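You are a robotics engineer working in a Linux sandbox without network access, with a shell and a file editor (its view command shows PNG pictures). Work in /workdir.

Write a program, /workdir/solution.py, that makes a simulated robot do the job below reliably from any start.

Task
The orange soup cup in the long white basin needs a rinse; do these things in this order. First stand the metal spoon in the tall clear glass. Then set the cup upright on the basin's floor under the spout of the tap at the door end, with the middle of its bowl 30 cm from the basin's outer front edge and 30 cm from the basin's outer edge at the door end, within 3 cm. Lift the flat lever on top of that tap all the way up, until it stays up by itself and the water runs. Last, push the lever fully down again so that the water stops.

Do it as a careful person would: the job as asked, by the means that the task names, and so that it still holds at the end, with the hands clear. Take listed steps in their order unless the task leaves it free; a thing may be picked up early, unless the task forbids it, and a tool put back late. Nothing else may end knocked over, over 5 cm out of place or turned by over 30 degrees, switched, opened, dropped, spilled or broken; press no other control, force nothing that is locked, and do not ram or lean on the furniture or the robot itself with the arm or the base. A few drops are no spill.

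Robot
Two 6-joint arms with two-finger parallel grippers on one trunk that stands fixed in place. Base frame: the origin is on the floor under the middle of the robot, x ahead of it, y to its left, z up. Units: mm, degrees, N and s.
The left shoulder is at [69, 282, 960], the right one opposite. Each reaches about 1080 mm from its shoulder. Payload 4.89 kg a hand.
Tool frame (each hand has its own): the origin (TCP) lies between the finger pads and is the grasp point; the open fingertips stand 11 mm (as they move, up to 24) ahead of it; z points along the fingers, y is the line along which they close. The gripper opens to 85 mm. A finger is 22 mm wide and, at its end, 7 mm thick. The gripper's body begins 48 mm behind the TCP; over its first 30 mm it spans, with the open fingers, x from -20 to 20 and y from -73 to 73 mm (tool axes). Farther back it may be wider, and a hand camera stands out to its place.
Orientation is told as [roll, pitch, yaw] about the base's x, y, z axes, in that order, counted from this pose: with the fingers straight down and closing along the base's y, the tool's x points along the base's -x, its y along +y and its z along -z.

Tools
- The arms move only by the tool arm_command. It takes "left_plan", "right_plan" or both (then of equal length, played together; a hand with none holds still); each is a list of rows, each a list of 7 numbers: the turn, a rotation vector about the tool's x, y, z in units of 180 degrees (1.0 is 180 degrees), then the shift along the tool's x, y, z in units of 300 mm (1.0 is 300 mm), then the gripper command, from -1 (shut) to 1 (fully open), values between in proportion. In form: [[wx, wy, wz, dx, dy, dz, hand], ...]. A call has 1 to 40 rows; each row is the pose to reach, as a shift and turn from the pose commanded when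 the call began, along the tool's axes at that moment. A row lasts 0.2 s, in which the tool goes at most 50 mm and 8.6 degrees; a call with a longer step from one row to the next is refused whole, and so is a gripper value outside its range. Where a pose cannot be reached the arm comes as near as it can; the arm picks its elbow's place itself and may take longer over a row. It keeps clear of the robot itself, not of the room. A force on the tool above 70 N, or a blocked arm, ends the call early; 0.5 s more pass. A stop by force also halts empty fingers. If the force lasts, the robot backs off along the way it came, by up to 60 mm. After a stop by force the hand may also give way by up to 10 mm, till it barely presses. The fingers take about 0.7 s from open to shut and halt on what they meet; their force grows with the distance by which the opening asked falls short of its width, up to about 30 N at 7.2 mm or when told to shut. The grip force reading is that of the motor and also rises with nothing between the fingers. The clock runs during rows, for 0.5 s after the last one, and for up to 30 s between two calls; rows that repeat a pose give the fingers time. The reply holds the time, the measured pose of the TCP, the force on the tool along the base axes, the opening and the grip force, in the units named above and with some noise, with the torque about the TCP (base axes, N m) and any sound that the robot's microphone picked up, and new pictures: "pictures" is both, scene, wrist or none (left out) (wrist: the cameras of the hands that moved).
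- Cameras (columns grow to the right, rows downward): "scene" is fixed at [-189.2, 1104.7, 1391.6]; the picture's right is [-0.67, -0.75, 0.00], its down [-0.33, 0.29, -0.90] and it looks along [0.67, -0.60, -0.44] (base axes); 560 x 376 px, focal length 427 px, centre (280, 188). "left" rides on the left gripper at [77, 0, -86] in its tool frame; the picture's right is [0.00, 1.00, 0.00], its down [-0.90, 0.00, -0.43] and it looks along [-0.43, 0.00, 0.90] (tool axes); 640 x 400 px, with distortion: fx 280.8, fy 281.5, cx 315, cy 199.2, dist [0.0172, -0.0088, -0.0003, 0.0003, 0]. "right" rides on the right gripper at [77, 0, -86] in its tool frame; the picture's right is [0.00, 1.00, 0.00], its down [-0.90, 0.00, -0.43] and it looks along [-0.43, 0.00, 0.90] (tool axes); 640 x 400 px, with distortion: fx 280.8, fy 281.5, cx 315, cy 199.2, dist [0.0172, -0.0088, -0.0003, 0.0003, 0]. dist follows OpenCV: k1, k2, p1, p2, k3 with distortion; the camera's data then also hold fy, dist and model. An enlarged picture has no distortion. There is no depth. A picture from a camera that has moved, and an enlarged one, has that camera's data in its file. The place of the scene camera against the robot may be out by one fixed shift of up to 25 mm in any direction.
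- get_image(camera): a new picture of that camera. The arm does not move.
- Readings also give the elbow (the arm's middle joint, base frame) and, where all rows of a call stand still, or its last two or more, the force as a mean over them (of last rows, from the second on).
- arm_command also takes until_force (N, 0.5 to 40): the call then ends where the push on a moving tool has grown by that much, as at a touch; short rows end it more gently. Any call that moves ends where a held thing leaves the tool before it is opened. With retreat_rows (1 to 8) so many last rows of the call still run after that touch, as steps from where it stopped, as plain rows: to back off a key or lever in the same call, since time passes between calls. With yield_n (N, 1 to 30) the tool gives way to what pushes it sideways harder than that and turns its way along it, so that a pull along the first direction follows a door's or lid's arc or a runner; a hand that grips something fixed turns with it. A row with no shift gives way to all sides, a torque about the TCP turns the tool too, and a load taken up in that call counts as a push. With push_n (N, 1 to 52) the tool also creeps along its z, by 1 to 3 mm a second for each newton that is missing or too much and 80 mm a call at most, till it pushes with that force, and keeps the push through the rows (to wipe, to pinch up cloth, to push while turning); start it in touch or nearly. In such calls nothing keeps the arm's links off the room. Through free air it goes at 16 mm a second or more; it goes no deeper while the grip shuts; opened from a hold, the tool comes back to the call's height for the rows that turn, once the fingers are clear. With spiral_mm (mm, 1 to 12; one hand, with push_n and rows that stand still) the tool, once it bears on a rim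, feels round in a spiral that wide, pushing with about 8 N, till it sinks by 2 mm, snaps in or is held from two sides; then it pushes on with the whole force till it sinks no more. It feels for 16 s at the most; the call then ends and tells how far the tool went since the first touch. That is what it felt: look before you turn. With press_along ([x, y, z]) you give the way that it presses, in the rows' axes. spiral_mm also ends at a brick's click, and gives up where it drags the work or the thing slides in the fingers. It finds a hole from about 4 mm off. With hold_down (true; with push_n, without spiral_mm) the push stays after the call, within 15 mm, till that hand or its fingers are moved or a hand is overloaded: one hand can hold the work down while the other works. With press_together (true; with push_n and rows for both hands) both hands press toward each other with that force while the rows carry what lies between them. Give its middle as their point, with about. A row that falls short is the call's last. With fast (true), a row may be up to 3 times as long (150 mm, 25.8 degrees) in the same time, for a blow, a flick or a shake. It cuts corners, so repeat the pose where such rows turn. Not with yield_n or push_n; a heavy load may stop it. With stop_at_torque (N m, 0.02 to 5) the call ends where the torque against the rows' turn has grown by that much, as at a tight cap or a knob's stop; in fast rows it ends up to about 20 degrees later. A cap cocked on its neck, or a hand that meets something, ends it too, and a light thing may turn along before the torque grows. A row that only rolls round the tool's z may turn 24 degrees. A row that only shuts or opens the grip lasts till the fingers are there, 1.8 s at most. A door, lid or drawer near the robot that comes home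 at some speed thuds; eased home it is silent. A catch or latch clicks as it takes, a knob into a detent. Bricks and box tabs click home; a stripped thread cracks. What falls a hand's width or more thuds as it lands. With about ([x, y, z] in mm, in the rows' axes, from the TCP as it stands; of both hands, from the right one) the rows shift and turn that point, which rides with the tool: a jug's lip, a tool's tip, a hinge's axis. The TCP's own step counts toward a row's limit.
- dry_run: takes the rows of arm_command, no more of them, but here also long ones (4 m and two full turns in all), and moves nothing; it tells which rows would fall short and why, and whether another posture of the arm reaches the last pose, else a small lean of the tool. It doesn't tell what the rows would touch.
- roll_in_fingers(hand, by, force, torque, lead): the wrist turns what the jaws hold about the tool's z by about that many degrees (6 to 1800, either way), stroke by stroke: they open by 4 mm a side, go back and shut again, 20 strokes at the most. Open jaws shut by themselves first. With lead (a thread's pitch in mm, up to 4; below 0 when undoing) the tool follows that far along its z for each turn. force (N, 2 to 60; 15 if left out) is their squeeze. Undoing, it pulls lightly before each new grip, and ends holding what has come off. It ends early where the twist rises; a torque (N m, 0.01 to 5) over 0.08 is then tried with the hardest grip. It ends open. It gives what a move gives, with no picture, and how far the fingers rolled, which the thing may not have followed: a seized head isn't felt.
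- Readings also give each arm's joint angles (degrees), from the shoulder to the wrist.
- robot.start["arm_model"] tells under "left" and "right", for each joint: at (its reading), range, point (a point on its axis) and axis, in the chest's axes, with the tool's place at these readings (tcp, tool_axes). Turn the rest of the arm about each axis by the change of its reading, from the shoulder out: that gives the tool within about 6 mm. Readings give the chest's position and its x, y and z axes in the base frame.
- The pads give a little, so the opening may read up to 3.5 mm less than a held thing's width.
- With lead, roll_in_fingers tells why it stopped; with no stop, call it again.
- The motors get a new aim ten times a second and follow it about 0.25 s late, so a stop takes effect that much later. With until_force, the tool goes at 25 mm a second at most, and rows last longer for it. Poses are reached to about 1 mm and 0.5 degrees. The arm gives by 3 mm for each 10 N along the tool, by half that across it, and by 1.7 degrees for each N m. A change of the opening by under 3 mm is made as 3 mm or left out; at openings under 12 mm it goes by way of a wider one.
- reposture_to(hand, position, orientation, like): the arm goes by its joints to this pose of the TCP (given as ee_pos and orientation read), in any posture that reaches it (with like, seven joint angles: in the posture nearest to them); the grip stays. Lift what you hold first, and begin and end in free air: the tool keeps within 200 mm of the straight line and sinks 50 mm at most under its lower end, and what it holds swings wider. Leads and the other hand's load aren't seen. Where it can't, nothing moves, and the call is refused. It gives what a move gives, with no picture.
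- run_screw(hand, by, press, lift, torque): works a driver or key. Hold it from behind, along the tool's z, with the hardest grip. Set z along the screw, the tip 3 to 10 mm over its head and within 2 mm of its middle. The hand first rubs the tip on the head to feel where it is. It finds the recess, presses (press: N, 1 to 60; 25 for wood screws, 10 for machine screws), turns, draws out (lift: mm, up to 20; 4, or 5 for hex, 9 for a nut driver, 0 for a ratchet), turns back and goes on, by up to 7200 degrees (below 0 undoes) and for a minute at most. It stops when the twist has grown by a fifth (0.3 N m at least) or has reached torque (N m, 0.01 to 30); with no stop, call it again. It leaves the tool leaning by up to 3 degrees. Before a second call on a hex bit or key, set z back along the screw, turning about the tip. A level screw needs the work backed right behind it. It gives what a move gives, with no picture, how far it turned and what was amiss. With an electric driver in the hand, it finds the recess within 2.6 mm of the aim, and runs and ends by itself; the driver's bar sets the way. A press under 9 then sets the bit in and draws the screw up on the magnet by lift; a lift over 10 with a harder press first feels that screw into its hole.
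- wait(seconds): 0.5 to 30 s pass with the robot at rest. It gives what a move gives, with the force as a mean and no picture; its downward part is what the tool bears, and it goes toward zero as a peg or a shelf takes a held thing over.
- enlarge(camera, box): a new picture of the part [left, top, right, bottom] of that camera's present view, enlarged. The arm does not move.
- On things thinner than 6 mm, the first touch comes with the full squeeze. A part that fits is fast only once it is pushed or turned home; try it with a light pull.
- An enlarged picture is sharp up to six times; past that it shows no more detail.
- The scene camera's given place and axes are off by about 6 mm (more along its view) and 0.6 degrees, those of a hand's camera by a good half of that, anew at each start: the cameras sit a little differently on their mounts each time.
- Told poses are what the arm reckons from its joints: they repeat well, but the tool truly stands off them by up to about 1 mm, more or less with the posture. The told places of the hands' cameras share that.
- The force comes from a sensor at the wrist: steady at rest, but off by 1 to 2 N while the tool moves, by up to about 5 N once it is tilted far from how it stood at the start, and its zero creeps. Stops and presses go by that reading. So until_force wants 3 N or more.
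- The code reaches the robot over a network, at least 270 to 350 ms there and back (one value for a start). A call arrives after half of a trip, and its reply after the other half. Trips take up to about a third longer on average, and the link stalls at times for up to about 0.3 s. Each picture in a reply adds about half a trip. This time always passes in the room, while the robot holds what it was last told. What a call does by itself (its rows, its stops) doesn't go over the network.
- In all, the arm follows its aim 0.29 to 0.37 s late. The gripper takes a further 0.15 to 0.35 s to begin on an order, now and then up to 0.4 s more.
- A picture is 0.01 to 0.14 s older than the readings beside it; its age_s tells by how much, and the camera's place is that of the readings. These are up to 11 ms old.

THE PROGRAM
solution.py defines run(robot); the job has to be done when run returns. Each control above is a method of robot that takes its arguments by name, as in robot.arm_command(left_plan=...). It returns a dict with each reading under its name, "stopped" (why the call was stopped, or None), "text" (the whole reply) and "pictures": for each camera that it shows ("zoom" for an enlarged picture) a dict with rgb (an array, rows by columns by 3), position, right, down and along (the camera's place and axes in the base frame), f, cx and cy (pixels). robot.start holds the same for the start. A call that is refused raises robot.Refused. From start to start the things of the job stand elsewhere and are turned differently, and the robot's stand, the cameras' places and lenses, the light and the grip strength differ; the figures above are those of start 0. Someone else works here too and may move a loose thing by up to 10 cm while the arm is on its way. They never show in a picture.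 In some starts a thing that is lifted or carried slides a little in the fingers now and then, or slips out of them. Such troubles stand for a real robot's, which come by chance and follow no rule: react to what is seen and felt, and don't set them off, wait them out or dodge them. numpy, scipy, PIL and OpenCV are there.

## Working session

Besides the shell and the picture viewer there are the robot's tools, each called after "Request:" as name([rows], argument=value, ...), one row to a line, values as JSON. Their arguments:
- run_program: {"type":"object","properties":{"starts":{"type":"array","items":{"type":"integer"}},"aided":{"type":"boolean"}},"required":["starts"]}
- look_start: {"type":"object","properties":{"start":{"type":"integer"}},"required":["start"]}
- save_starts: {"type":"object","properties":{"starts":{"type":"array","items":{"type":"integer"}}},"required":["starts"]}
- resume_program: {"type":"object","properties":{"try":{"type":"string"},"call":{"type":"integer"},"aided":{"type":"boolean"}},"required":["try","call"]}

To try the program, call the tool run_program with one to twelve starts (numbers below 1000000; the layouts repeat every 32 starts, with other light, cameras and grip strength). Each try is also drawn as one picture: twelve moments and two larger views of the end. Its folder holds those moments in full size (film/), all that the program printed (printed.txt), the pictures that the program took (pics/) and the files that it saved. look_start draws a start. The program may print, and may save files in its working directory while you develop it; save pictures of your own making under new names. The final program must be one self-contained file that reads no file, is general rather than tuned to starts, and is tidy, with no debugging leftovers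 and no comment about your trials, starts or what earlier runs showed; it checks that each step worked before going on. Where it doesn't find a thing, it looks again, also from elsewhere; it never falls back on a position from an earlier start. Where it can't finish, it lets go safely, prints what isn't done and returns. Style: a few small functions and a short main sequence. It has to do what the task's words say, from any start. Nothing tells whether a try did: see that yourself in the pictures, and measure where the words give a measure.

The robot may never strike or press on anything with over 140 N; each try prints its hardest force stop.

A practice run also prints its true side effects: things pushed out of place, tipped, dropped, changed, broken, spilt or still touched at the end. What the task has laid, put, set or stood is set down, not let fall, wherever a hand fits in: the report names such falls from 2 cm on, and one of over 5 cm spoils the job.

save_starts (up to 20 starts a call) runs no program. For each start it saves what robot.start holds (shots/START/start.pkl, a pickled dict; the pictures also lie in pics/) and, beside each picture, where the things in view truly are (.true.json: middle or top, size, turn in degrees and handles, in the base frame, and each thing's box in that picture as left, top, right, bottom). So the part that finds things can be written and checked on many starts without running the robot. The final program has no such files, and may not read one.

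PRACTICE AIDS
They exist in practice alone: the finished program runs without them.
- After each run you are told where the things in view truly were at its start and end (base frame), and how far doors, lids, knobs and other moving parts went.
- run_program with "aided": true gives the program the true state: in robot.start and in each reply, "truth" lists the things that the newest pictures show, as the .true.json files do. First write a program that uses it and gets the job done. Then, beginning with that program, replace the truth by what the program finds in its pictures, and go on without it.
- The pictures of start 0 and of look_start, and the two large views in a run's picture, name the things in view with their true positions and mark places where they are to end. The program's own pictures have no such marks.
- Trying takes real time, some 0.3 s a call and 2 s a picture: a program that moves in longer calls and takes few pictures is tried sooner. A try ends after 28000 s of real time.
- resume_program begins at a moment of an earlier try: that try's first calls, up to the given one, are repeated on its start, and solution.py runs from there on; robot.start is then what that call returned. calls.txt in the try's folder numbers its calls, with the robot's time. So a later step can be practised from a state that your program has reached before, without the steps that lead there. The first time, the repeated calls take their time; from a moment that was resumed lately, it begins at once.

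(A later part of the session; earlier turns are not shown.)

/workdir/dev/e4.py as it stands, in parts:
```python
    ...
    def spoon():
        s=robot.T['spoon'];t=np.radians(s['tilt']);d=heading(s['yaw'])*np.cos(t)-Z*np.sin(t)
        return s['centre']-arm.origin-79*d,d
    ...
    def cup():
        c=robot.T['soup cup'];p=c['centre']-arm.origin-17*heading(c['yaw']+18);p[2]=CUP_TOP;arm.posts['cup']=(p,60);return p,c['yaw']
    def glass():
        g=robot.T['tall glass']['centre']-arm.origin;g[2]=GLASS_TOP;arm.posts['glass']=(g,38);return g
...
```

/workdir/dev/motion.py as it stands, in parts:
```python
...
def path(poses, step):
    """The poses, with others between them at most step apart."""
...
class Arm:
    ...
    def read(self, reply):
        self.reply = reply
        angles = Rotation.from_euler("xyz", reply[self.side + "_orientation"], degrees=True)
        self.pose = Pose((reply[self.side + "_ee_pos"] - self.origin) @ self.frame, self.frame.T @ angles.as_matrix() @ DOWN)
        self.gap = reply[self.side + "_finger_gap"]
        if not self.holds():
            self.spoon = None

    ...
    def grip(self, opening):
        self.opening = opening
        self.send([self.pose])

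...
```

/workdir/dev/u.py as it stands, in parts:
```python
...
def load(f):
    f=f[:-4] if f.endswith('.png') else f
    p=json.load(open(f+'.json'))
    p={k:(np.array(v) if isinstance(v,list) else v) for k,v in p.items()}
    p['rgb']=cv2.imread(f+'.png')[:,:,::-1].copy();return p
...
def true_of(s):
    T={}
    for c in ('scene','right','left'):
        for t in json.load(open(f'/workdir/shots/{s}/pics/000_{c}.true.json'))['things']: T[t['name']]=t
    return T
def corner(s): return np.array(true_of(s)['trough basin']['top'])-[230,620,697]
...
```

```bash
cd /workdir && cat dev/fake.py; echo ------; cat dev/u.py; echo ------; cat dev/data.py; echo -----; cat dev/t1.py; echo ----; cat dev/sheet.py
```

```text
# kinematic stand-in for checking plans offline (truth only, no pictures)
import sys,json,pickle,numpy as np,runpy,time,os
from scipy.spatial.transform import Rotation as Rot
sys.path.insert(0,'/workdir/dev');from u import true_of
D=np.diag([-1.,1,-1])
class Fake:
    class Refused(Exception): pass
    def __init__(s,n):
        s.start=pickle.load(open(f'/workdir/shots/{n}/start.pkl','rb'));s.start['truth']=list(true_of(n).values());s.r=dict(s.start);s.r['pictures']={};s.r['text']=''
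    def arm_command(s,**kw):
        for side in('left','right'):
            if side+'_plan' not in kw: continue
            rows=np.array(kw[side+'_plan']);assert len(rows)<=40
            P=np.vstack([np.zeros(3),rows[:,3:6]*300]);Rr=Rot.from_rotvec(np.vstack([np.zeros(3),rows[:,:3]*np.pi]))
            assert np.linalg.norm(np.diff(P,axis=0),axis=1).max()<=50 and np.degrees((Rr[:-1].inv()*Rr[1:]).magnitude()).max()<=8.6,np.degrees((Rr[:-1].inv()*Rr[1:]).magnitude())
            R=Rot.from_euler('xyz',s.r[side+'_orientation'],degrees=True).as_matrix()@D
            s.r[side+'_ee_pos']=(s.r[side+'_ee_pos']+R@P[-1]).round(1).tolist()
            s.r[side+'_orientation']=Rot.from_matrix(R@Rr[-1].as_matrix()@D).as_euler('xyz',degrees=True).round(2).tolist()
            s.r[side+'_finger_gap']=max(7,(rows[-1,6]+1)*42.5);s.r['t']=round(s.r['t']+.2*len(rows)+.85,1)
        return dict(s.r)
    def get_image(s,camera): s.r['t']+=.5;return {'pictures':{camera:{'rgb':np.zeros((4,4,3),np.uint8)}},'truth':s.r['truth']}
if __name__=='__main__':
    os.makedirs('/tmp/fk',exist_ok=True);os.chdir('/tmp/fk')
    for n in map(int,sys.argv[1:]):
        t=time.time();f=Fake(n);runpy.run_path('/workdir/solution.py')['run'](f)
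        print(n,f.r['t'],round(time.time()-t,1),[l.strip()[:60] for l in open('log.txt') if 'clear' in l or '##' in l][:3])
------
import json,cv2,numpy as np,pickle,glob
def load(f):
    f=f[:-4] if f.endswith('.png') else f
    p=json.load(open(f+'.json'))
    p={k:(np.array(v) if isinstance(v,list) else v) for k,v in p.items()}
    p['rgb']=cv2.imread(f+'.png')[:,:,::-1].copy();return p
def proj(p,X):
    d=np.asarray(X,float)-p['position'];z=d@p['along'];x=d@p['right']/z;y=d@p['down']/z
    if 'dist' in p:
        k1,k2,p1,p2,k3=p['dist'];r=x*x+y*y;g=1+r*(k1+r*(k2+r*k3))
        x,y=x*g+2*p1*x*y+p2*(r+2*x*x),y*g+p1*(r+2*y*y)+2*p2*x*y
    return np.stack([p['cx']+p['f']*x,p['cy']+p.get('fy',p['f'])*y],-1)
def rect(p,O,A,B,ar,br,s=3,grid=10,gain=1):
    a=np.arange(ar[0],ar[1],1/s);b=np.arange(br[1],br[0],-1/s)
    X=np.array(O,float)+a[None,:,None]*np.array(A)+b[:,None,None]*np.array(B)
    uv=proj(p,X).astype(np.float32)-0.5
    im=cv2.remap(p['rgb'][:,:,::-1].copy(),uv[...,0],uv[...,1],cv2.INTER_CUBIC)
    if gain!=1: im=np.clip((im-im.mean())*gain+128,0,255).astype(np.uint8)
    if grid:
        ov=im.copy()
        for v in range(int(np.ceil(ar[0]/grid))*grid,int(ar[1]),grid):
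            x=int((v-ar[0])*s);cv2.line(ov,(x,0),(x,9999),(0,255,255),1)
        for v in range(int(np.ceil(br[0]/grid))*grid,int(br[1]),grid):
            y=int((br[1]-v)*s);cv2.line(ov,(0,y),(9999,y),(0,255,255),1)
        im=cv2.addWeighted(im,.8,ov,.2,0)
        for v in range(int(np.ceil(ar[0]/grid/2))*grid*2,int(ar[1]),2*grid): cv2.putText(im,str(v),(int((v-ar[0])*s),10),0,.35,(0,0,255),1)
        for v in range(int(np.ceil(br[0]/grid/2))*grid*2,int(br[1]),2*grid): cv2.putText(im,str(v),(0,int((br[1]-v)*s)),0,.35,(0,0,255),1)
    return im
def hcat(ims):
    h=max(i.shape[0] for i in ims)
    return np.hstack([np.pad(i,((0,h-i.shape[0]),(0,4),(0,0))) for i in ims])
def vcat(ims):
    w=max(i.shape[1] for i in ims)
    return np.vstack([np.pad(i,((0,4),(0,w-i.shape[1]),(0,0))) for i in ims])
def tile(ims,c): return vcat([hcat(ims[i:i+c]) for i in range(0,len(ims),c)])
def ray(p,uv):
    uv=np.asarray(uv,float).reshape(-1,1,2)
    K=np.array([[p['f'],0,p['cx']],[0,p.get('fy',p['f']),p['cy']],[0,0,1]])
    n=cv2.undistortPoints(uv,K,p.get('dist',np.zeros(5))).reshape(-1,2)
    d=n[:,:1]*p['right']+n[:,1:]*p['down']+p['along'];return d/np.linalg.norm(d,axis=1,keepdims=True)
def tri(obs):
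    A=np.zeros((3,3));b=np.zeros(3)
    for p,uv in obs:
        d=ray(p,uv)[0];M=np.eye(3)-np.outer(d,d);A+=M;b+=M@p['position']
    X=np.linalg.solve(A,b);return X.round(1),[np.round(proj(p,X)-uv,1) for p,uv in obs]
def true_of(s):
    T={}
    for c in ('scene','right','left'):
        for t in json.load(open(f'/workdir/shots/{s}/pics/000_{c}.true.json'))['things']: T[t['name']]=t
    return T
def corner(s): return np.array(true_of(s)['trough basin']['top'])-[230,620,697]
def recs(run):
    R=pickle.load(open(f'/workdir/runs/{run}/rec.pkl','rb'))
    for r in R:
        r['pic']['rgb']=cv2.imdecode(np.frombuffer(r['pic'].pop('png'),np.uint8),1)
        r['corner']=np.array(r['truth']['trough basin']['top'])-[230,620,697] if 'trough basin' in r['truth'] else None
    return R
def lab(im,t,sc=1):
    im=im.copy()
    if sc!=1: im=cv2.resize(im,None,fx=sc,fy=sc,interpolation=cv2.INTER_AREA if sc<1 else cv2.INTER_CUBIC)
    cv2.putText(im,str(t),(3,12),0,.45,(0,0,255),1);return im
------
# loads the recorded runs with pictures converted to the true room frame
import sys;sys.path.insert(0,'/workdir/dev')
from u import *
import os
def load_run(run,room=True):
    R=recs(run);c=[r['corner'] for r in R if r['corner'] is not None][0]
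    for r in R:
        r['corner']=c;r['run']=run
        p=r['pic']
        for k in p: 
            if isinstance(p[k],list): p[k]=np.array(p[k],float)
        if room: p['position']=p['position']-c
    return R
RUNS=['008_start%d'%s for s in (35,40,49,58,65,70,75,79)]
def crop(r,Xc,half,sc):
    p=r['pic'];u,v=proj(p,Xc);im=cv2.getRectSubPix(p['rgb'][:,:,::-1].copy(),(2*half,2*half),(float(u),float(v)))
    return cv2.resize(im,None,fx=sc,fy=sc,interpolation=cv2.INTER_CUBIC)
-----
import sys;sys.path.insert(0,'/workdir/dev')
from data import *
from itertools import permutations
exec(open('/workdir/dev/motion_old.py').read());exec(open('/workdir/dev/vision_old.py').read())
CAM=np.array([[0,1,0],[-0.902,0,-0.431],[-0.431,0,0.902]]).T
def corners(lo,hi): return grid(*np.transpose([lo,hi]))
def mk(r,shift=np.zeros(3),mask=True,off=0,held=False):
    p=r['pic'];A=np.stack([p['right'],p['down'],p['along']],1);m=A@CAM.T
    v=View(p,p['position']+off+m@shift,A);v.mount=m;tcp=v.tcp=p['position']+off-m@LENS;g=r['reading']['left_finger_gap']
    if mask:
        for s in (-1,1):
            v.hide(tcp+np.vstack([corners([-13,g/2-1,-20],[13,g/2+14,np.interp(g,[0,50,85],[25,23,13])]),corners([-13,g/2+15,-50],[22,65,-45])])*[1,s,1]@m.T)
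        if np.all(off==0):
            for b in BLOCKS[[7,8,10]]: v.hide(corners(*b))
            v.hide(np.vstack([[460,305,z]+24*heading(np.arange(0,360,30)) for z in (778,985)]))
        if held: v.hide(tcp+corners([-3,-4,10],[3,4,20])@m.T);v.hide(tcp+np.array([[0,5,10],[0,-5,10],[120,5,130],[120,-5,130]])@m.T);v.hide(tcp+corners([85,-14,100],[125,14,130])@m.T)
    return v
def lens(R):
    v=mk(R[1],mask=False);return fit_lens(v,v.mount)
np.set_printoptions(precision=2,suppress=True,linewidth=200)
def true_spoon(r):
    s=r['truth']['spoon'];t=np.radians(s['tilt']);d=heading(s['yaw'])*np.cos(t)-Z*np.sin(t);return np.array(s['centre'])-r['corner']-79*d,d
----
import sys;sys.path.insert(0,'/workdir/dev')
from u import *
R=recs(sys.argv[1]);sc=float(sys.argv[2]);c=int(sys.argv[3])
idx=[int(a) for a in sys.argv[4:]] or range(len(R))
cv2.imwrite('/tmp/m.png',tile([lab(R[i]['pic']['rgb'][:,:,::-1],f"{i} {R[i]['label']}",sc) for i in idx],c))
print([(i,r['label']) for i,r in enumerate(R)] if len(sys.argv)<5 else '')
```

```bash
cd /workdir && cat shots/0/pics/*scene.true.json | head -c 3500; echo; ls shots/0 shots/0/pics; head -c 2500 runs/008_start35/log.txt
```

```text
{"time_s": 0.0, "things": [{"name": "spoon", "centre": [538.0, 1.0, 755.0], "size": [158.0, 22.0, 6.0], "yaw": 71.0, "tilt": 37, "foot_top_z": [705.0, 804.0], "box": [376, 174, 399, 196]}, {"name": "tall glass", "centre": [712.0, -76.0, 873.0], "size": [76.0, 74.0, 190.0], "yaw": -122.0, "tilt": 0, "foot_top_z": [778.0, 968.0], "box": [347, 113, 371, 167]}, {"name": "soup cup", "centre": [539.0, 9.0, 736.0], "size": [157.0, 117.0, 72.0], "yaw": -108.0, "tilt": 1, "foot_top_z": [699.0, 774.0], "box": [357, 180, 399, 212]}, {"name": "trough basin", "top": [460.0, 450.0, 697.0], "size": [280.0, 1040.0], "yaw":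 -180.0}, {"name": "right basin tap lever", "centre": [672.0, 128.0, 976.0], "handles": [[625.0, 109.0, 979.0]], "moves": "turns", "axis": [-0.37, 0.93, 0.0], "pivot": [701.0, 139.0, 967.0], "now": -0.0, "shut_open": [0.0, 28.0], "box": [314, 121, 352, 131]}, {"name": "wet wipes pack", "centre": [673.0, 365.0, 1263.0], "size": [290.0, 98.0, 64.0], "yaw": -90.0, "tilt": 0, "foot_top_z": [1231.0, 1295.0], "box": [212, 20, 322, 52]}, {"name": "toothbrush cup", "centre": [672.0, -88.0, 1287.0], "size": [74.0, 74.0, 113.0], "yaw": -172.0, "tilt": 0, "foot_top_z": [1231.0, 1344.0], "box": [366, 0, 394, 36]}, {"name": "mild shampoo pump", "centre": [688.0, 364.0, 1019.0], "handles": [[692.0, 362.0, 1028.0]], "moves": "slides", "axis": [0.0, 0.0, -1.0], "now": -0.0, "shut_open": [0.0, 14.0], "box": [263, 122, 273, 136]}, {"name": "cream tin", "centre": [672.0, 45.0, 1237.0], "size": [84.0, 84.0, 12.0], "yaw": 180.0, "tilt": 0, "foot_top_z": [1231.0, 1243.0], "box": [340, 35, 358, 40]}, {"name": "cream tin lid", "centre": [672.0, 45.0, 1249.0], "size": [87.0, 87.0, 11.0], "yaw": 180.0, "tilt": 0, "foot_top_z": [1243.0, 1254.0], "box": [344, 30, 367, 36]}, {"name": "door handle", "centre": [574.0, -359.0, 1061.0], "handles": [[653.0, -377.0, 1062.0]], "moves": "turns", "axis": [1.0, 0.08, 0.0], "pivot": [584.0, -312.0, 1062.0], "now": -0.0, "shut_open": [0.0, 35.0], "box": [415, 75, 475, 90]}, {"name": "hand soap pump", "centre": [687.0, 497.0, 974.0], "handles": [[692.0, 495.0, 983.0]], "moves": "slides", "axis": [0.0, 0.0, -1.0], "now": -0.0, "shut_open": [0.0, 14.0], "box": [225, 149, 236, 163]}, {"name": "right basin tap temperature knob", "centre": [690.0, 135.0, 951.0], "handles": [[690.0, 135.0, 952.0]], "moves": "turns", "axis": [0.0, 0.0, -1.0], "pivot": [690.0, 135.0, 940.0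], "now": -22.0, "shut_open": [-50.0, 50.0], "box": [315, 129, 331, 138]}, {"name": "mild shampoo bottle", "centre": [692.0, 362.0, 885.0], "size": [104.0, 67.0, 214.0], "yaw": -88.0, "tilt": 0, "foot_top_z": [778.0, 992.0], "box": [253, 135, 284, 209]}]}
shots/0:
pics
start.pkl

shots/0/pics:
000_left.json
000_left.png
000_left.true.json
000_right.json
000_right.png
000_right.true.json
000_scene.json
000_scene.png
000_scene.true.json
  . arm 1.9 [423.2, 214.8, 1275.1] [-0.1, -0.1, -0.1] F [-0.6, 0.1, 0.4] gap 85.2 elb -13.0 -68.2  
  . arm 5.6 [379.4, -0.2, 1119.9] [-0.2, -0.2, -90.0] F [0.0, -1.2, -0.2] gap 85.2 elb 70.9 -68.2  
  # pic 0 basin
  . arm 9.5 [351.2, -19.3, 950.1] [0.3, 9.8, -0.1] F [0.4, 0.6, 0.0] gap 85.2 elb 121.9 -68.2  
  # pic 1 fingers
  . arm 12.9 [520.8, -149.3, 1000.0] [-0.2, -47.7, 15.5] F [0.8, -1.1, -0.1] gap 85.2 elb 192.0 -68.2  
  # pic 2 glass
  . arm 15.8 [520.1, -30.0, 1000.4] [0.2, -48.3, -10.5] F [0.0, -0.8, 0.6] gap 85.2 elb 156.0 -68.2  
  # pic 3 glass
  . arm 19.1 [509.7, 59.6, 1010.1] [-0.2, 5.0, 0.2] F [-0.6, -0.2, 0.2] gap 85.2 elb 150.1 -68.2  
  # pic 4 floor
  . arm 21.4 [519.8, -109.6, 1009.1] [0.3, 5.1, -0.2] F [-0.1, 0.5, 0.2] gap 85.2 elb 230.1 -68.2  
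  # pic 5 floor
  . arm 23.8 [419.6, -30.3, 1009.7] [-0.3, -7.9, 0.2] F [-0.3, 0.2, -0.6] gap 85.2 elb 112.1 -68.2  
  # pic 6 floor
   SPOON [287. 111. 803.] [ 0.26  0.76 -0.6 ] 37 CUP (array([309., 196., 772.]), -108.0) GLASS [482.  39. 968.]
  . arm 28.4 [564.4, -111.3, 915.1] [-0.1, 8.2, -109.2] F [0.0, -0.7, 0.1] gap 30.4 elb 265.0 -68.2  
  # pic 7 spoon
  . arm 30.6 [479.3, -81.8, 915.1] [0.2, 8.1, -108.6] F [0.8, -0.3, -0.2] gap 30.4 elb 211.0 -68.2  
  # pic 8 spoon
  . arm 32.6 [515.3, -113.3, 852.8] [0.0, 8.1, -109.1] F [-0.4, 0.6, 0.3] gap 30.4 elb 256.1 -68.2  
  # pic 9 spoon
  . arm 34.9 [518.5, -107.5, 812.8] [0.2, 8.1, -109.1] F [0.0, 0.2, -0.4] gap 30.4 elb 268.0 -68.2  
  . arm 36.9 [518.5, -107.6, 812.7] [0.1, 8.1, -109.1] F [-0.4, -0.1, -0.3] gap 6.8 elb 268.0 -68.2  
  # pic 10 held
   INHAND [53.  -0.9 65.8] [705.0, 804.0] 37 True
  . arm 39.7 [517.9, -106.4, 902.8] [-0.2, 7.8, -109.2] F [-0.5, 0.1, -0.1] gap 6.8 elb 242.0 -68.2  
   INHAND [53.  -0.9 65.6] [795.0, 895.0] 37 True
  . arm 44.4 [500.0, -90.1, 990.8] [-0.1, -50.3, 5.2] F [-0.4, -1.0, -0.9] gap 6.8 elb 172.0 -68.2  
  # pic 11 held
   INHAND [54.9 -0.2 65.1] [828.0, 986.0] 95 True
   clear 20.535533905932766 0.0
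  . arm 46.5 [594.3, -126.1, 1012.4] [0.2, -49.7, -7.6] F [-0.5, 0.2, 0.3] gap 6.8 elb 214.0 -68.2  
  # pic 12 glass2
   INHAND [54.8 -0.2 65.9] [849.0, 1007.0] 95 True
  . arm 48.7 [557.1, -222.3, 1013.3] [-0.3, -50.2, 5.0] F [0.6, 0.4, 0.0] gap 6.8 elb 217.0 -68.2  
  # pic 13 glass2
   INHAND [55.2  0.3 65.5] [851.0, 1008.0] 95 True
  . arm 51.1 [521.5, -180.7, 1081.8] [-0.3, -74.9, 0.0] F [0.5, -0.2, 0.4] gap 6.8 elb 200.0 -68.2  
  # pic 14 glass3
   INHAND [54.8  0.  65. ] [942.0, 1082.0]
```

```bash
cd /workdir && cat > dev/fake.py <<'EOF'
# kinematic stand-in for checking plans offline (perception replaced by truth)
import sys,json,pickle,numpy as np,time,os,io,contextlib
from scipy.spatial.transform import Rotation as Rot
sys.path.insert(0,'/workdir/dev');from u import true_of,corner
D=np.diag([-1.,1,-1])
SRC=''.join(open(f'/workdir/dev/{n}.py').read() for n in('motion','vision','steps'))
def hd(a,r=0): a,r=np.radians([a,r]);return np.array([np.cos(a)*np.cos(r),np.sin(a)*np.cos(r),np.sin(r)])
class Fake:
    class Refused(Exception): pass
    def __init__(s,n,verbose=False,spoon=None,cup=None,glass=None):
        s.start=pickle.load(open(f'/workdir/shots/{n}/start.pkl','rb'));s.r=dict(s.start);s.r['pictures']={};s.r['text']='';s.verbose=verbose
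        T=true_of(n);s.c=corner(n);s.glass=np.array(T['tall glass']['centre'])-s.c;s.glass[2]=968
        if glass is not None: s.glass=np.array(glass,float)
        s.cup=np.array([315.2,197,772]) if cup is None else np.array(cup,float);s.handle=-108
        s.spoon=(np.array([288.,114,802]),np.array([.26,.75,-.61])/np.linalg.norm([.26,.75,-.61])) if spoon is None else spoon
        if cup is not None and spoon is None: s.spoon=(s.spoon[0]+s.cup-[315.2,197,772],s.spoon[1])
        s.held=None;s.inglass=False;s.lift=0;s.calls=0;s.pics=0;s.log=[];s.track=[]
        g=s.g={};exec(SRC,g)
        g['fit_basin']=lambda view,*a:(np.array([*(s.c-s.arm.origin)[:2],0]),.5)
        g['fit_mount']=lambda v:(np.zeros(3),.5)
        g['fit_cup']=lambda v:(s.cup.copy(),.5)
        g['cup_handle']=lambda v,c:c+80*hd(s.handle)
        g['fit_glass']=lambda v,near=None:(s.glass.copy(),.5)
        g['fit_spoon']=lambda v:(s.spoon,.5)
        g['fit_standing_spoon']=lambda v,gl:(None,.5*s.inglass)
        g['fit_held_spoon']=lambda v,grip:(s.slid(grip),1)
        g['fit_lever']=lambda v:(g['Lever'](471,309.4,22,s.lift),.6)
        g['fit_stream']=lambda v:(None,.4*(s.lift>3))
        g['masked']=lambda a,v:v
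        A=g['Arm'];init=A.__init__
        def ini(a,robot,side):
            init(a,robot,side)
            if side=='left': s.arm=a
        A.__init__=ini;s.slide=(0,0)
    def slid(s,grip):
        g=s.g;sl,an=s.slide
        return g['Grip'](grip.end+15*g['in_tool'](grip.angle)+(sl-15)*g['in_tool'](grip.angle+an),grip.angle+an,grip.roll)
    def pose(s,side='left'): return np.array(s.r[side+'_ee_pos']),Rot.from_euler('xyz',s.r[side+'_orientation'],degrees=True).as_matrix()@D
    def arm_command(s,**kw):
        s.calls+=1;s.r['stopped']=None
        for side in('left','right'):
            if side+'_plan' not in kw: continue
            rows=np.array(kw[side+'_plan']);assert 1<=len(rows)<=40,len(rows)
            P=np.vstack([np.zeros(3),rows[:,3:6]*300]);Rr=Rot.from_rotvec(np.vstack([np.zeros(3),rows[:,:3]*np.pi]))
            assert np.linalg.norm(np.diff(P,axis=0),axis=1).max()<=50 and np.degrees((Rr[:-1].inv()*Rr[1:]).magnitude()).max()<=8.6,np.degrees((Rr[:-1].inv()*Rr[1:]).magnitude())
            p0,R0=s.pose(side);k=len(rows)
            if side=='left' and kw.get('until_force') in (22,38):
                up=(R0@P[-1])[2]>0;k=max(1,int(len(rows)*0.8));s.lift=28 if up else 0;s.r['stopped']='as much as was asked'
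            if side=='left' and kw.get('until_force')==5 and s.held=='cup':
                k=min(k,4);s.r['stopped']='as much as was asked'
            p,R=p0+R0@P[k],R0@Rr[k].as_matrix()
            s.r[side+'_ee_pos']=p.round(1).tolist();s.r[side+'_orientation']=Rot.from_matrix(R@D).as_euler('xyz',degrees=True).round(2).tolist()
            op=(rows[-1,6]+1)*42.5;s.r['t']=round(s.r['t']+.2*k+.85,1)
            if side=='left':
                s.track+=[(p0+R0@P[i]-s.c,R0@Rr[i].as_matrix(),op,s.held) for i in range(1,k+1)]
                q=p-s.c
                if s.held=='spoon': s.spoon=(q+R@s.rel[0],R@s.rel[1])
                if s.held=='cup': s.cup=s.cup+(p-p0)*[1,1,0]
                if op==0 and not s.held:
                    v=q+15*R[:,2]-s.spoon[0]
                    if not s.inglass and np.linalg.norm(np.cross(v,s.spoon[1]))<6 and 0<v@s.spoon[1]<40: s.held='spoon';s.rel=((s.spoon[0]-q)@R,s.spoon[1]@R)
                    elif abs(np.linalg.norm((q-s.cup)[:2])-56)<6 and abs(q[2]-772)<10: s.held='cup'
                if op>0 and s.held:
                    if s.held=='spoon':
                        tip=s.spoon[0]+157*s.spoon[1];s.inglass=np.linalg.norm((tip-s.glass)[:2])<20 and tip[2]<850
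                        s.log.append(f"spoon let go end {s.spoon[0].round()} tip {tip.round()} rel glass {(tip-s.glass).round()} ori {np.round(s.r['left_orientation'])}")
                    s.held=None
            s.r[side+'_finger_gap']=7 if (side=='left' and s.held) else op
        if s.verbose: print('  .',s.r['t'],(s.pose()[0]-s.c).round(),np.round(s.r['left_orientation']),s.r['left_finger_gap'],len(rows),{k:v for k,v in kw.items() if 'plan' not in k})
        return dict(s.r)
    def get_image(s,camera):
        s.r['t']+=.5;s.pics+=1
        p0=s.start['pictures']['left'];R0=Rot.from_euler('xyz',s.start['left_orientation'],degrees=True).as_matrix()@D;p,R=s.pose();M=R@R0.T
        pic=dict(p0,rgb=np.zeros((8,8,3),np.uint8),position=p+M@(np.array(p0['position'])-s.start['left_ee_pos']),**{k:M@p0[k] for k in('right','down','along')})
        if s.verbose: print('  # pic')
        return {'pictures':{camera:pic}}
    def play(s):
        f=io.StringIO()
        if s.verbose: s.g['run'](s)
        else:
            with contextlib.redirect_stdout(f): s.g['run'](s)
        return f.getvalue().strip().split('\n')
if __name__=='__main__':
    for n in map(int,sys.argv[1:]):
        t=time.time();f=Fake(n,len(sys.argv)==2);out=f.play()
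        print(n,f.c[:2],f.glass[:2],f.r['t'],f.calls,f.pics,round(time.time()-t,1),[o[:50] for o in out[:3]],f.log,f.cup.round())
EOF
python dev/fake.py 0
```

```text
  . 2.1 [ 236.  482. 1235.] [0. 0. 0.] 85.3 6 {}
  . 5.8 [ 150.  170. 1120.] [  0.   0. -90.] 85.0 14 {}
  . 6.8 [ 150.  170. 1120.] [  0.   0. -90.] 85.0 1 {}
  # pic
  . 10.8 [130. 200. 950.] [-0. 10. -0.] 85.0 13 {}
  # pic
  # pic
  . 14.7 [ 290.   50. 1025.] [  0. -48.  18.] 40.0 10 {}
  # pic
  . 17.4 [ 290.  195. 1025.] [  0. -48. -10.] 40.0 7 {}
  # pic
  . 20.4 [ 270.  220. 1000.] [-0.  0. -0.] 40.0 8 {}
  # pic
  . 22.4 [ 200.  280. 1000.] [ 0. -3.  0.] 40.0 3 {}
  # pic
  . 24.8 [ 200.  100. 1000.] [ 0. -3.  0.] 40.0 5 {}
  # pic
  . 28.6 [ 290.  200. 1000.] [  0.   0. -90.] 40.0 12 {}
  # pic
  . 30.8 [245. 128. 900.] [   0.    7. -109.] 30.000000000000004 4 {}
  # pic
  . 32.5 [330.  99. 900.] [   0.    7. -109.] 30.000000000000004 2 {}
  # pic
  . 34.2 [288. 114. 849.] [   0.    7. -109.] 30.000000000000004 2 {}
  # pic
  . 35.8 [288. 114. 849.] [   0.    7. -109.] 30.000000000000004 1 {}
  . 38.4 [290. 119. 810.] [   0.    7. -109.] 30.000000000000004 9 {'until_force': 4}
  . 39.5 [290. 119. 810.] [   0.    7. -109.] 7 1 {}
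  . 41.6 [290. 119. 900.] [   0.    7. -109.] 7 6 {}
  . 44.9 [291.  97. 983.] [ 32. -17. -54.] 7 12 {}
  . 48.0 [ 293.   77. 1060.] [ -0. -65.   5.] 7 11 {}
  # pic
  . 50.0 [ 321.   94. 1122.] [  0. -77.  -0.] 7 3 {}
  . 53.2 [ 405.   94. 1064.] [  0. -75.   0.] 7 12 {}
  . 56.5 [478.  94. 969.] [  0. -45.   0.] 7 12 {}
  # pic
  . 58.1 [478.  94. 969.] [  0. -45.   0.] 12.0 1 {}
  . 59.6 [ 470.   94. 1004.] [  0. -45.   0.] 12.0 3 {}
  . 61.5 [ 290.   50. 1025.] [  0. -48.  18.] 40.0 5 {}
  # pic
  . 64.2 [ 290.  195. 1025.] [  0. -48. -10.] 40.0 7 {}
  # pic
  . 67.1 [ 270.  220. 1000.] [-0.  0. -0.] 40.0 8 {}
  # pic
  . 71.2 [251. 174. 828.] [ -0. -35.  75.] 40.0 14 {}
  # pic
  . 73.0 [256. 193. 799.] [  0. -35.  75.] 40.0 2 {}
  . 75.2 [261. 213. 770.] [  0. -35.  75.] 40.0 7 {'until_force': 6}
  . 76.2 [261. 213. 770.] [  0. -35.  75.] 7 1 {}
  . 77.6 [261. 213. 782.] [  0. -35.  75.] 7 3 {}
  . 82.6 [246. 316. 782.] [  0. -35.  75.] 7 21 {'until_force': 10}
  . 84.2 [246. 316. 771.] [  0. -35.  75.] 7 7 {'until_force': 5}
  . 85.2 [246. 316. 771.] [  0. -35.  75.] 30.000000000000004 1 {}
  . 86.8 [236. 277. 828.] [  0. -35.  75.] 30.000000000000004 4 {}
  . 90.4 [ 270.  220. 1000.] [-0.  0. -0.] 40.0 14 {}
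  # pic
  . 93.3 [ 305.  335. 1020.] [  0. -40. -22.] 85.0 8 {}
  # pic
  . 97.8 [ 325.  205. 1020.] [ -0. -40.  52.] 85.0 16 {}
  # pic
  . 101.1 [318. 248. 959.] [ -0. -78.  22.] 0.0 10 {}
  . 102.7 [372. 269. 959.] [ -0. -78.  22.] 0.0 4 {}
  . 108.0 [ 383.  274. 1005.] [ -0. -78.  22.] 0.0 28 {'until_force': 22}
  . 110.2 [ 388.  276. 1012.] [ -0. -78.  22.] 0.0 9 {'until_force': 38}
  . 111.8 [ 336.  255. 1034.] [ -0. -78.  22.] 0.0 4 {}
  . 115.2 [ 305.  335. 1020.] [  0. -40. -22.] 85.0 13 {}
  # pic
  . 119.8 [ 325.  205. 1020.] [ -0. -40.  52.] 85.0 16 {}
  # pic
  . 122.5 [ 300.  260. 1040.] [  0. -20.  22.] 85.0 7 {}
  # pic
  . 125.8 [ 305.  335. 1020.] [ -0. -40. -22.] 85.0 10 {}
  # pic
  . 130.3 [ 325.  205. 1020.] [ -0. -40.  52.] 85.0 16 {}
  # pic
  . 133.1 [ 358.  264. 1079.] [ -0. -50.  22.] 0.0 7 {}
  . 134.8 [ 405.  283. 1052.] [  0. -50.  22.] 0.0 4 {}
  . 140.1 [ 385.  275. 1009.] [  0. -50.  22.] 0.0 28 {'until_force': 22}
  . 142.3 [ 384.  274. 1000.] [  0. -50.  22.] 0.0 9 {'until_force': 38}
  . 144.0 [ 329.  252. 1007.] [  0. -50.  22.] 0.0 4 {}
  . 145.7 [ 300.  260. 1040.] [  0. -20.  22.] 85.0 4 {}
  # pic
Done: the spoon stands in the glass, the cup is rinsed and the tap is shut.
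0 [ 230. -170.] [482.  94.] 146.2 55 27 0.6 [''] ['spoon let go end [487.  94. 968.] tip [487.  94. 811.] rel glass [   5.    0. -157.] ori [  0. -45.   0.]'] [300. 300. 772.]
```

```bash
cd /workdir && python dev/fake.py $(seq 0 31); cat dev/motion.py dev/vision.py dev/steps.py dev/rec.py > solution.py
```

```text
0 [ 230. -170.] [482.  94.] 146.2 55 27 0.5 ['Done: the spoon stands in the glass, the cup is ri'] ['spoon let go end [487.  94. 968.] tip [487.  94. 811.] rel glass [   5.    0. -157.] ori [  0. -45.   0.]'] [300. 300. 772.]
1 [ 180. -170.] [471. 165.] 146.3 55 27 0.6 ['Done: the spoon stands in the glass, the cup is ri'] ['spoon let go end [476. 165. 968.] tip [476. 165. 811.] rel glass [   5.    0. -157.] ori [  0. -45.   0.]'] [300. 300. 772.]
2 [ 180. -170.] [458. 143.] 146.3 55 27 0.5 ['Done: the spoon stands in the glass, the cup is ri'] ['spoon let go end [463. 143. 968.] tip [463. 143. 811.] rel glass [   5.    0. -157.] ori [  0. -45.   0.]'] [300. 300. 772.]
3 [ 230. -220.] [482.  39.] 146.3 55 27 0.6 ['Done: the spoon stands in the glass, the cup is ri'] ['spoon let go end [487.  39. 968.] tip [487.  39. 811.] rel glass [   5.    0. -157.] ori [  0. -45.   0.]'] [300. 300. 772.]
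4 [ 230. -120.] [460. 140.] 147.0 55 27 0.6 ['Done: the spoon stands in the glass, the cup is ri'] ['spoon let go end [465. 140. 968.] tip [465. 140. 811.] rel glass [   5.    0. -157.] ori [  0. -45.   0.]'] [300. 300. 772.]
5 [ 180. -170.] [459. 120.] 147.0 55 27 0.6 ['Done: the spoon stands in the glass, the cup is ri'] ['spoon let go end [464. 120. 968.] tip [464. 120. 811.] rel glass [   5.    0. -157.] ori [  0. -45.   0.]'] [300. 300. 772.]
6 [ 230. -120.] [452.  69.] 146.3 55 27 0.6 ['Done: the spoon stands in the glass, the cup is ri'] ['spoon let go end [457.  69. 968.] tip [457.  69. 811.] rel glass [   5.    0. -157.] ori [  0. -45.   0.]'] [300. 300. 772.]
7 [ 230. -120.] [467. 115.] 146.3 55 27 0.6 ['Done: the spoon stands in the glass, the cup is ri'] ['spoon let go end [472. 115. 968.] tip [472. 115. 811.] rel glass [   5.    0. -157.] ori [  0. -45.   0.]'] [300. 300. 772.]
8 [ 180. -170.] [455. 239.] 149.2 55 27 0.6 ['Done: the spoon stands in the glass, the cup is ri'] ['spoon let go end [458. 243. 968.] tip [458. 243. 811.] rel glass [   3.    4. -157.] ori [  0. -45.  50.]'] [300. 300. 772.]
9 [ 230. -170.] [478. 201.] 146.3 55 27 0.6 ['Done: the spoon stands in the glass, the cup is ri'] ['spoon let go end [483. 203. 968.] tip [483. 203. 811.] rel glass [   5.    2. -157.] ori [ -0. -45.  20.]'] [300. 300. 772.]
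10 [ 230. -170.] [466. 197.] 146.2 55 27 0.6 ['Done: the spoon stands in the glass, the cup is ri'] ['spoon let go end [471. 199. 968.] tip [471. 199. 811.] rel glass [   5.    2. -157.] ori [ -0. -45.  20.]'] [300. 300. 772.]
11 [ 180. -170.] [456. 220.] 147.3 55 27 0.6 ['Done: the spoon stands in the glass, the cup is ri'] ['spoon let go end [460. 223. 968.] tip [460. 223. 811.] rel glass [   4.    3. -157.] ori [  0. -45.  40.]'] [300. 300. 772.]
12 [ 230. -170.] [444. 155.] 146.2 55 27 0.6 ['Done: the spoon stands in the glass, the cup is ri'] ['spoon let go end [449. 155. 968.] tip [449. 155. 811.] rel glass [   5.    0. -157.] ori [  0. -45.   0.]'] [300. 300. 772.]
13 [ 180. -170.] [475. 140.] 146.2 55 27 0.6 ['Done: the spoon stands in the glass, the cup is ri'] ['spoon let go end [480. 140. 968.] tip [480. 140. 811.] rel glass [   5.    0. -157.] ori [  0. -45.   0.]'] [300. 300. 772.]
14 [ 230. -170.] [455.  88.] 146.3 55 27 0.6 ['Done: the spoon stands in the glass, the cup is ri'] ['spoon let go end [460.  88. 968.] tip [460.  88. 811.] rel glass [   5.    0. -157.] ori [  0. -45.   0.]'] [300. 300. 772.]
15 [ 180. -220.] [470.  97.] 146.2 55 27 0.6 ['Done: the spoon stands in the glass, the cup is ri'] ['spoon let go end [475.  97. 968.] tip [475.  97. 811.] rel glass [   5.    0. -157.] ori [  0. -45.   0.]'] [300. 300. 772.]
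16 [ 180. -170.] [471. 104.] 147.0 55 27 0.6 ['Done: the spoon stands in the glass, the cup is ri'] ['spoon let go end [476. 104. 968.] tip [476. 104. 811.] rel glass [   5.    0. -157.] ori [  0. -45.   0.]'] [300. 300. 772.]
17 [ 230. -220.] [448.  35.] 146.0 55 27 0.5 ['Done: the spoon stands in the glass, the cup is ri'] ['spoon let go end [453.  35. 968.] tip [453.  35. 811.] rel glass [   5.    0. -157.] ori [  0. -45.   0.]'] [300. 300. 772.]
18 [ 230. -120.] [467.  89.] 147.0 55 27 0.5 ['Done: the spoon stands in the glass, the cup is ri'] ['spoon let go end [472.  89. 968.] tip [472.  89. 811.] rel glass [   5.    0. -157.] ori [  0. -45.   0.]'] [300. 300. 772.]
19 [ 230. -170.] [458.  73.] 146.3 55 27 0.5 ['Done: the spoon stands in the glass, the cup is ri'] ['spoon let go end [463.  73. 968.] tip [463.  73. 811.] rel glass [   5.    0. -157.] ori [  0. -45.   0.]'] [300. 300. 772.]
20 [ 230. -120.] [456.  83.] 146.2 55 27 0.6 ['Done: the spoon stands in the glass, the cup is ri'] ['spoon let go end [461.  83. 968.] tip [461.  83. 811.] rel glass [   5.    0. -157.] ori [  0. -45.   0.]'] [300. 300. 772.]
21 [ 230. -170.] [470. 222.] 147.3 55 27 0.6 ['Done: the spoon stands in the glass, the cup is ri'] ['spoon let go end [474. 225. 968.] tip [474. 225. 811.] rel glass [   4.    3. -157.] ori [  0. -45.  40.]'] [300. 300. 772.]
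22 [ 180. -170.] [477. 118.] 146.2 55 27 0.5 ['Done: the spoon stands in the glass, the cup is ri'] ['spoon let go end [482. 118. 968.] tip [482. 118. 811.] rel glass [   5.    0. -157.] ori [  0. -45.   0.]'] [300. 300. 772.]
23 [ 180. -170.] [460.  92.] 146.0 55 27 0.5 ['Done: the spoon stands in the glass, the cup is ri'] ['spoon let go end [465.  92. 968.] tip [465.  92. 811.] rel glass [   5.    0. -157.] ori [  0. -45.   0.]'] [300. 300. 772.]
24 [ 230. -120.] [474. 169.] 146.2 55 27 0.5 ['Done: the spoon stands in the glass, the cup is ri'] ['spoon let go end [479. 169. 968.] tip [479. 169. 811.] rel glass [   5.    0. -157.] ori [  0. -45.   0.]'] [300. 300. 772.]
25 [ 230. -170.] [478. 149.] 146.2 55 27 0.6 ['Done: the spoon stands in the glass, the cup is ri'] ['spoon let go end [483. 149. 968.] tip [483. 149. 811.] rel glass [   5.    0. -157.] ori [  0. -45.   0.]'] [300. 300. 772.]
26 [ 180. -170.] [446. 120.] 146.0 55 27 0.6 ['Done: the spoon stands in the glass, the cup is ri'] ['spoon let go end [451. 120. 968.] tip [451. 120. 811.] rel glass [   5.    0. -157.] ori [  0. -45.   0.]'] [300. 300. 772.]
27 [ 230. -220.] [479.  45.] 146.3 55 27 0.6 ['Done: the spoon stands in the glass, the cup is ri'] ['spoon let go end [484.  45. 968.] tip [484.  45. 811.] rel glass [   5.    0. -157.] ori [  0. -45.   0.]'] [300. 300. 772.]
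28 [ 230. -170.] [480. 101.] 146.2 55 27 0.6 ['Done: the spoon stands in the glass, the cup is ri'] ['spoon let go end [485. 101. 968.] tip [485. 101. 811.] rel glass [   5.    0. -157.] ori [  0. -45.   0.]'] [300. 300. 772.]
29 [ 230. -170.] [462. 189.] 147.0 55 27 0.6 ['Done: the spoon stands in the glass, the cup is ri'] ['spoon let go end [467. 190. 968.] tip [467. 190. 811.] rel glass [   5.    1. -157.] ori [  0. -45.  10.]'] [300. 300. 772.]
30 [ 230. -220.] [451. 100.] 146.2 55 27 0.6 ['Done: the spoon stands in the glass, the cup is ri'] ['spoon let go end [456. 100. 968.] tip [456. 100. 811.] rel glass [   5.    0. -157.] ori [  0. -45.   0.]'] [300. 300. 772.]
31 [ 180. -170.] [482.  93.] 146.3 55 27 0.6 ['Done: the spoon stands in the glass, the cup is ri'] ['spoon let go end [487.  93. 968.] tip [487.  93. 811.] rel glass [   5.    0. -157.] ori [  0. -45.   0.]'] [300. 300. 772.]
```

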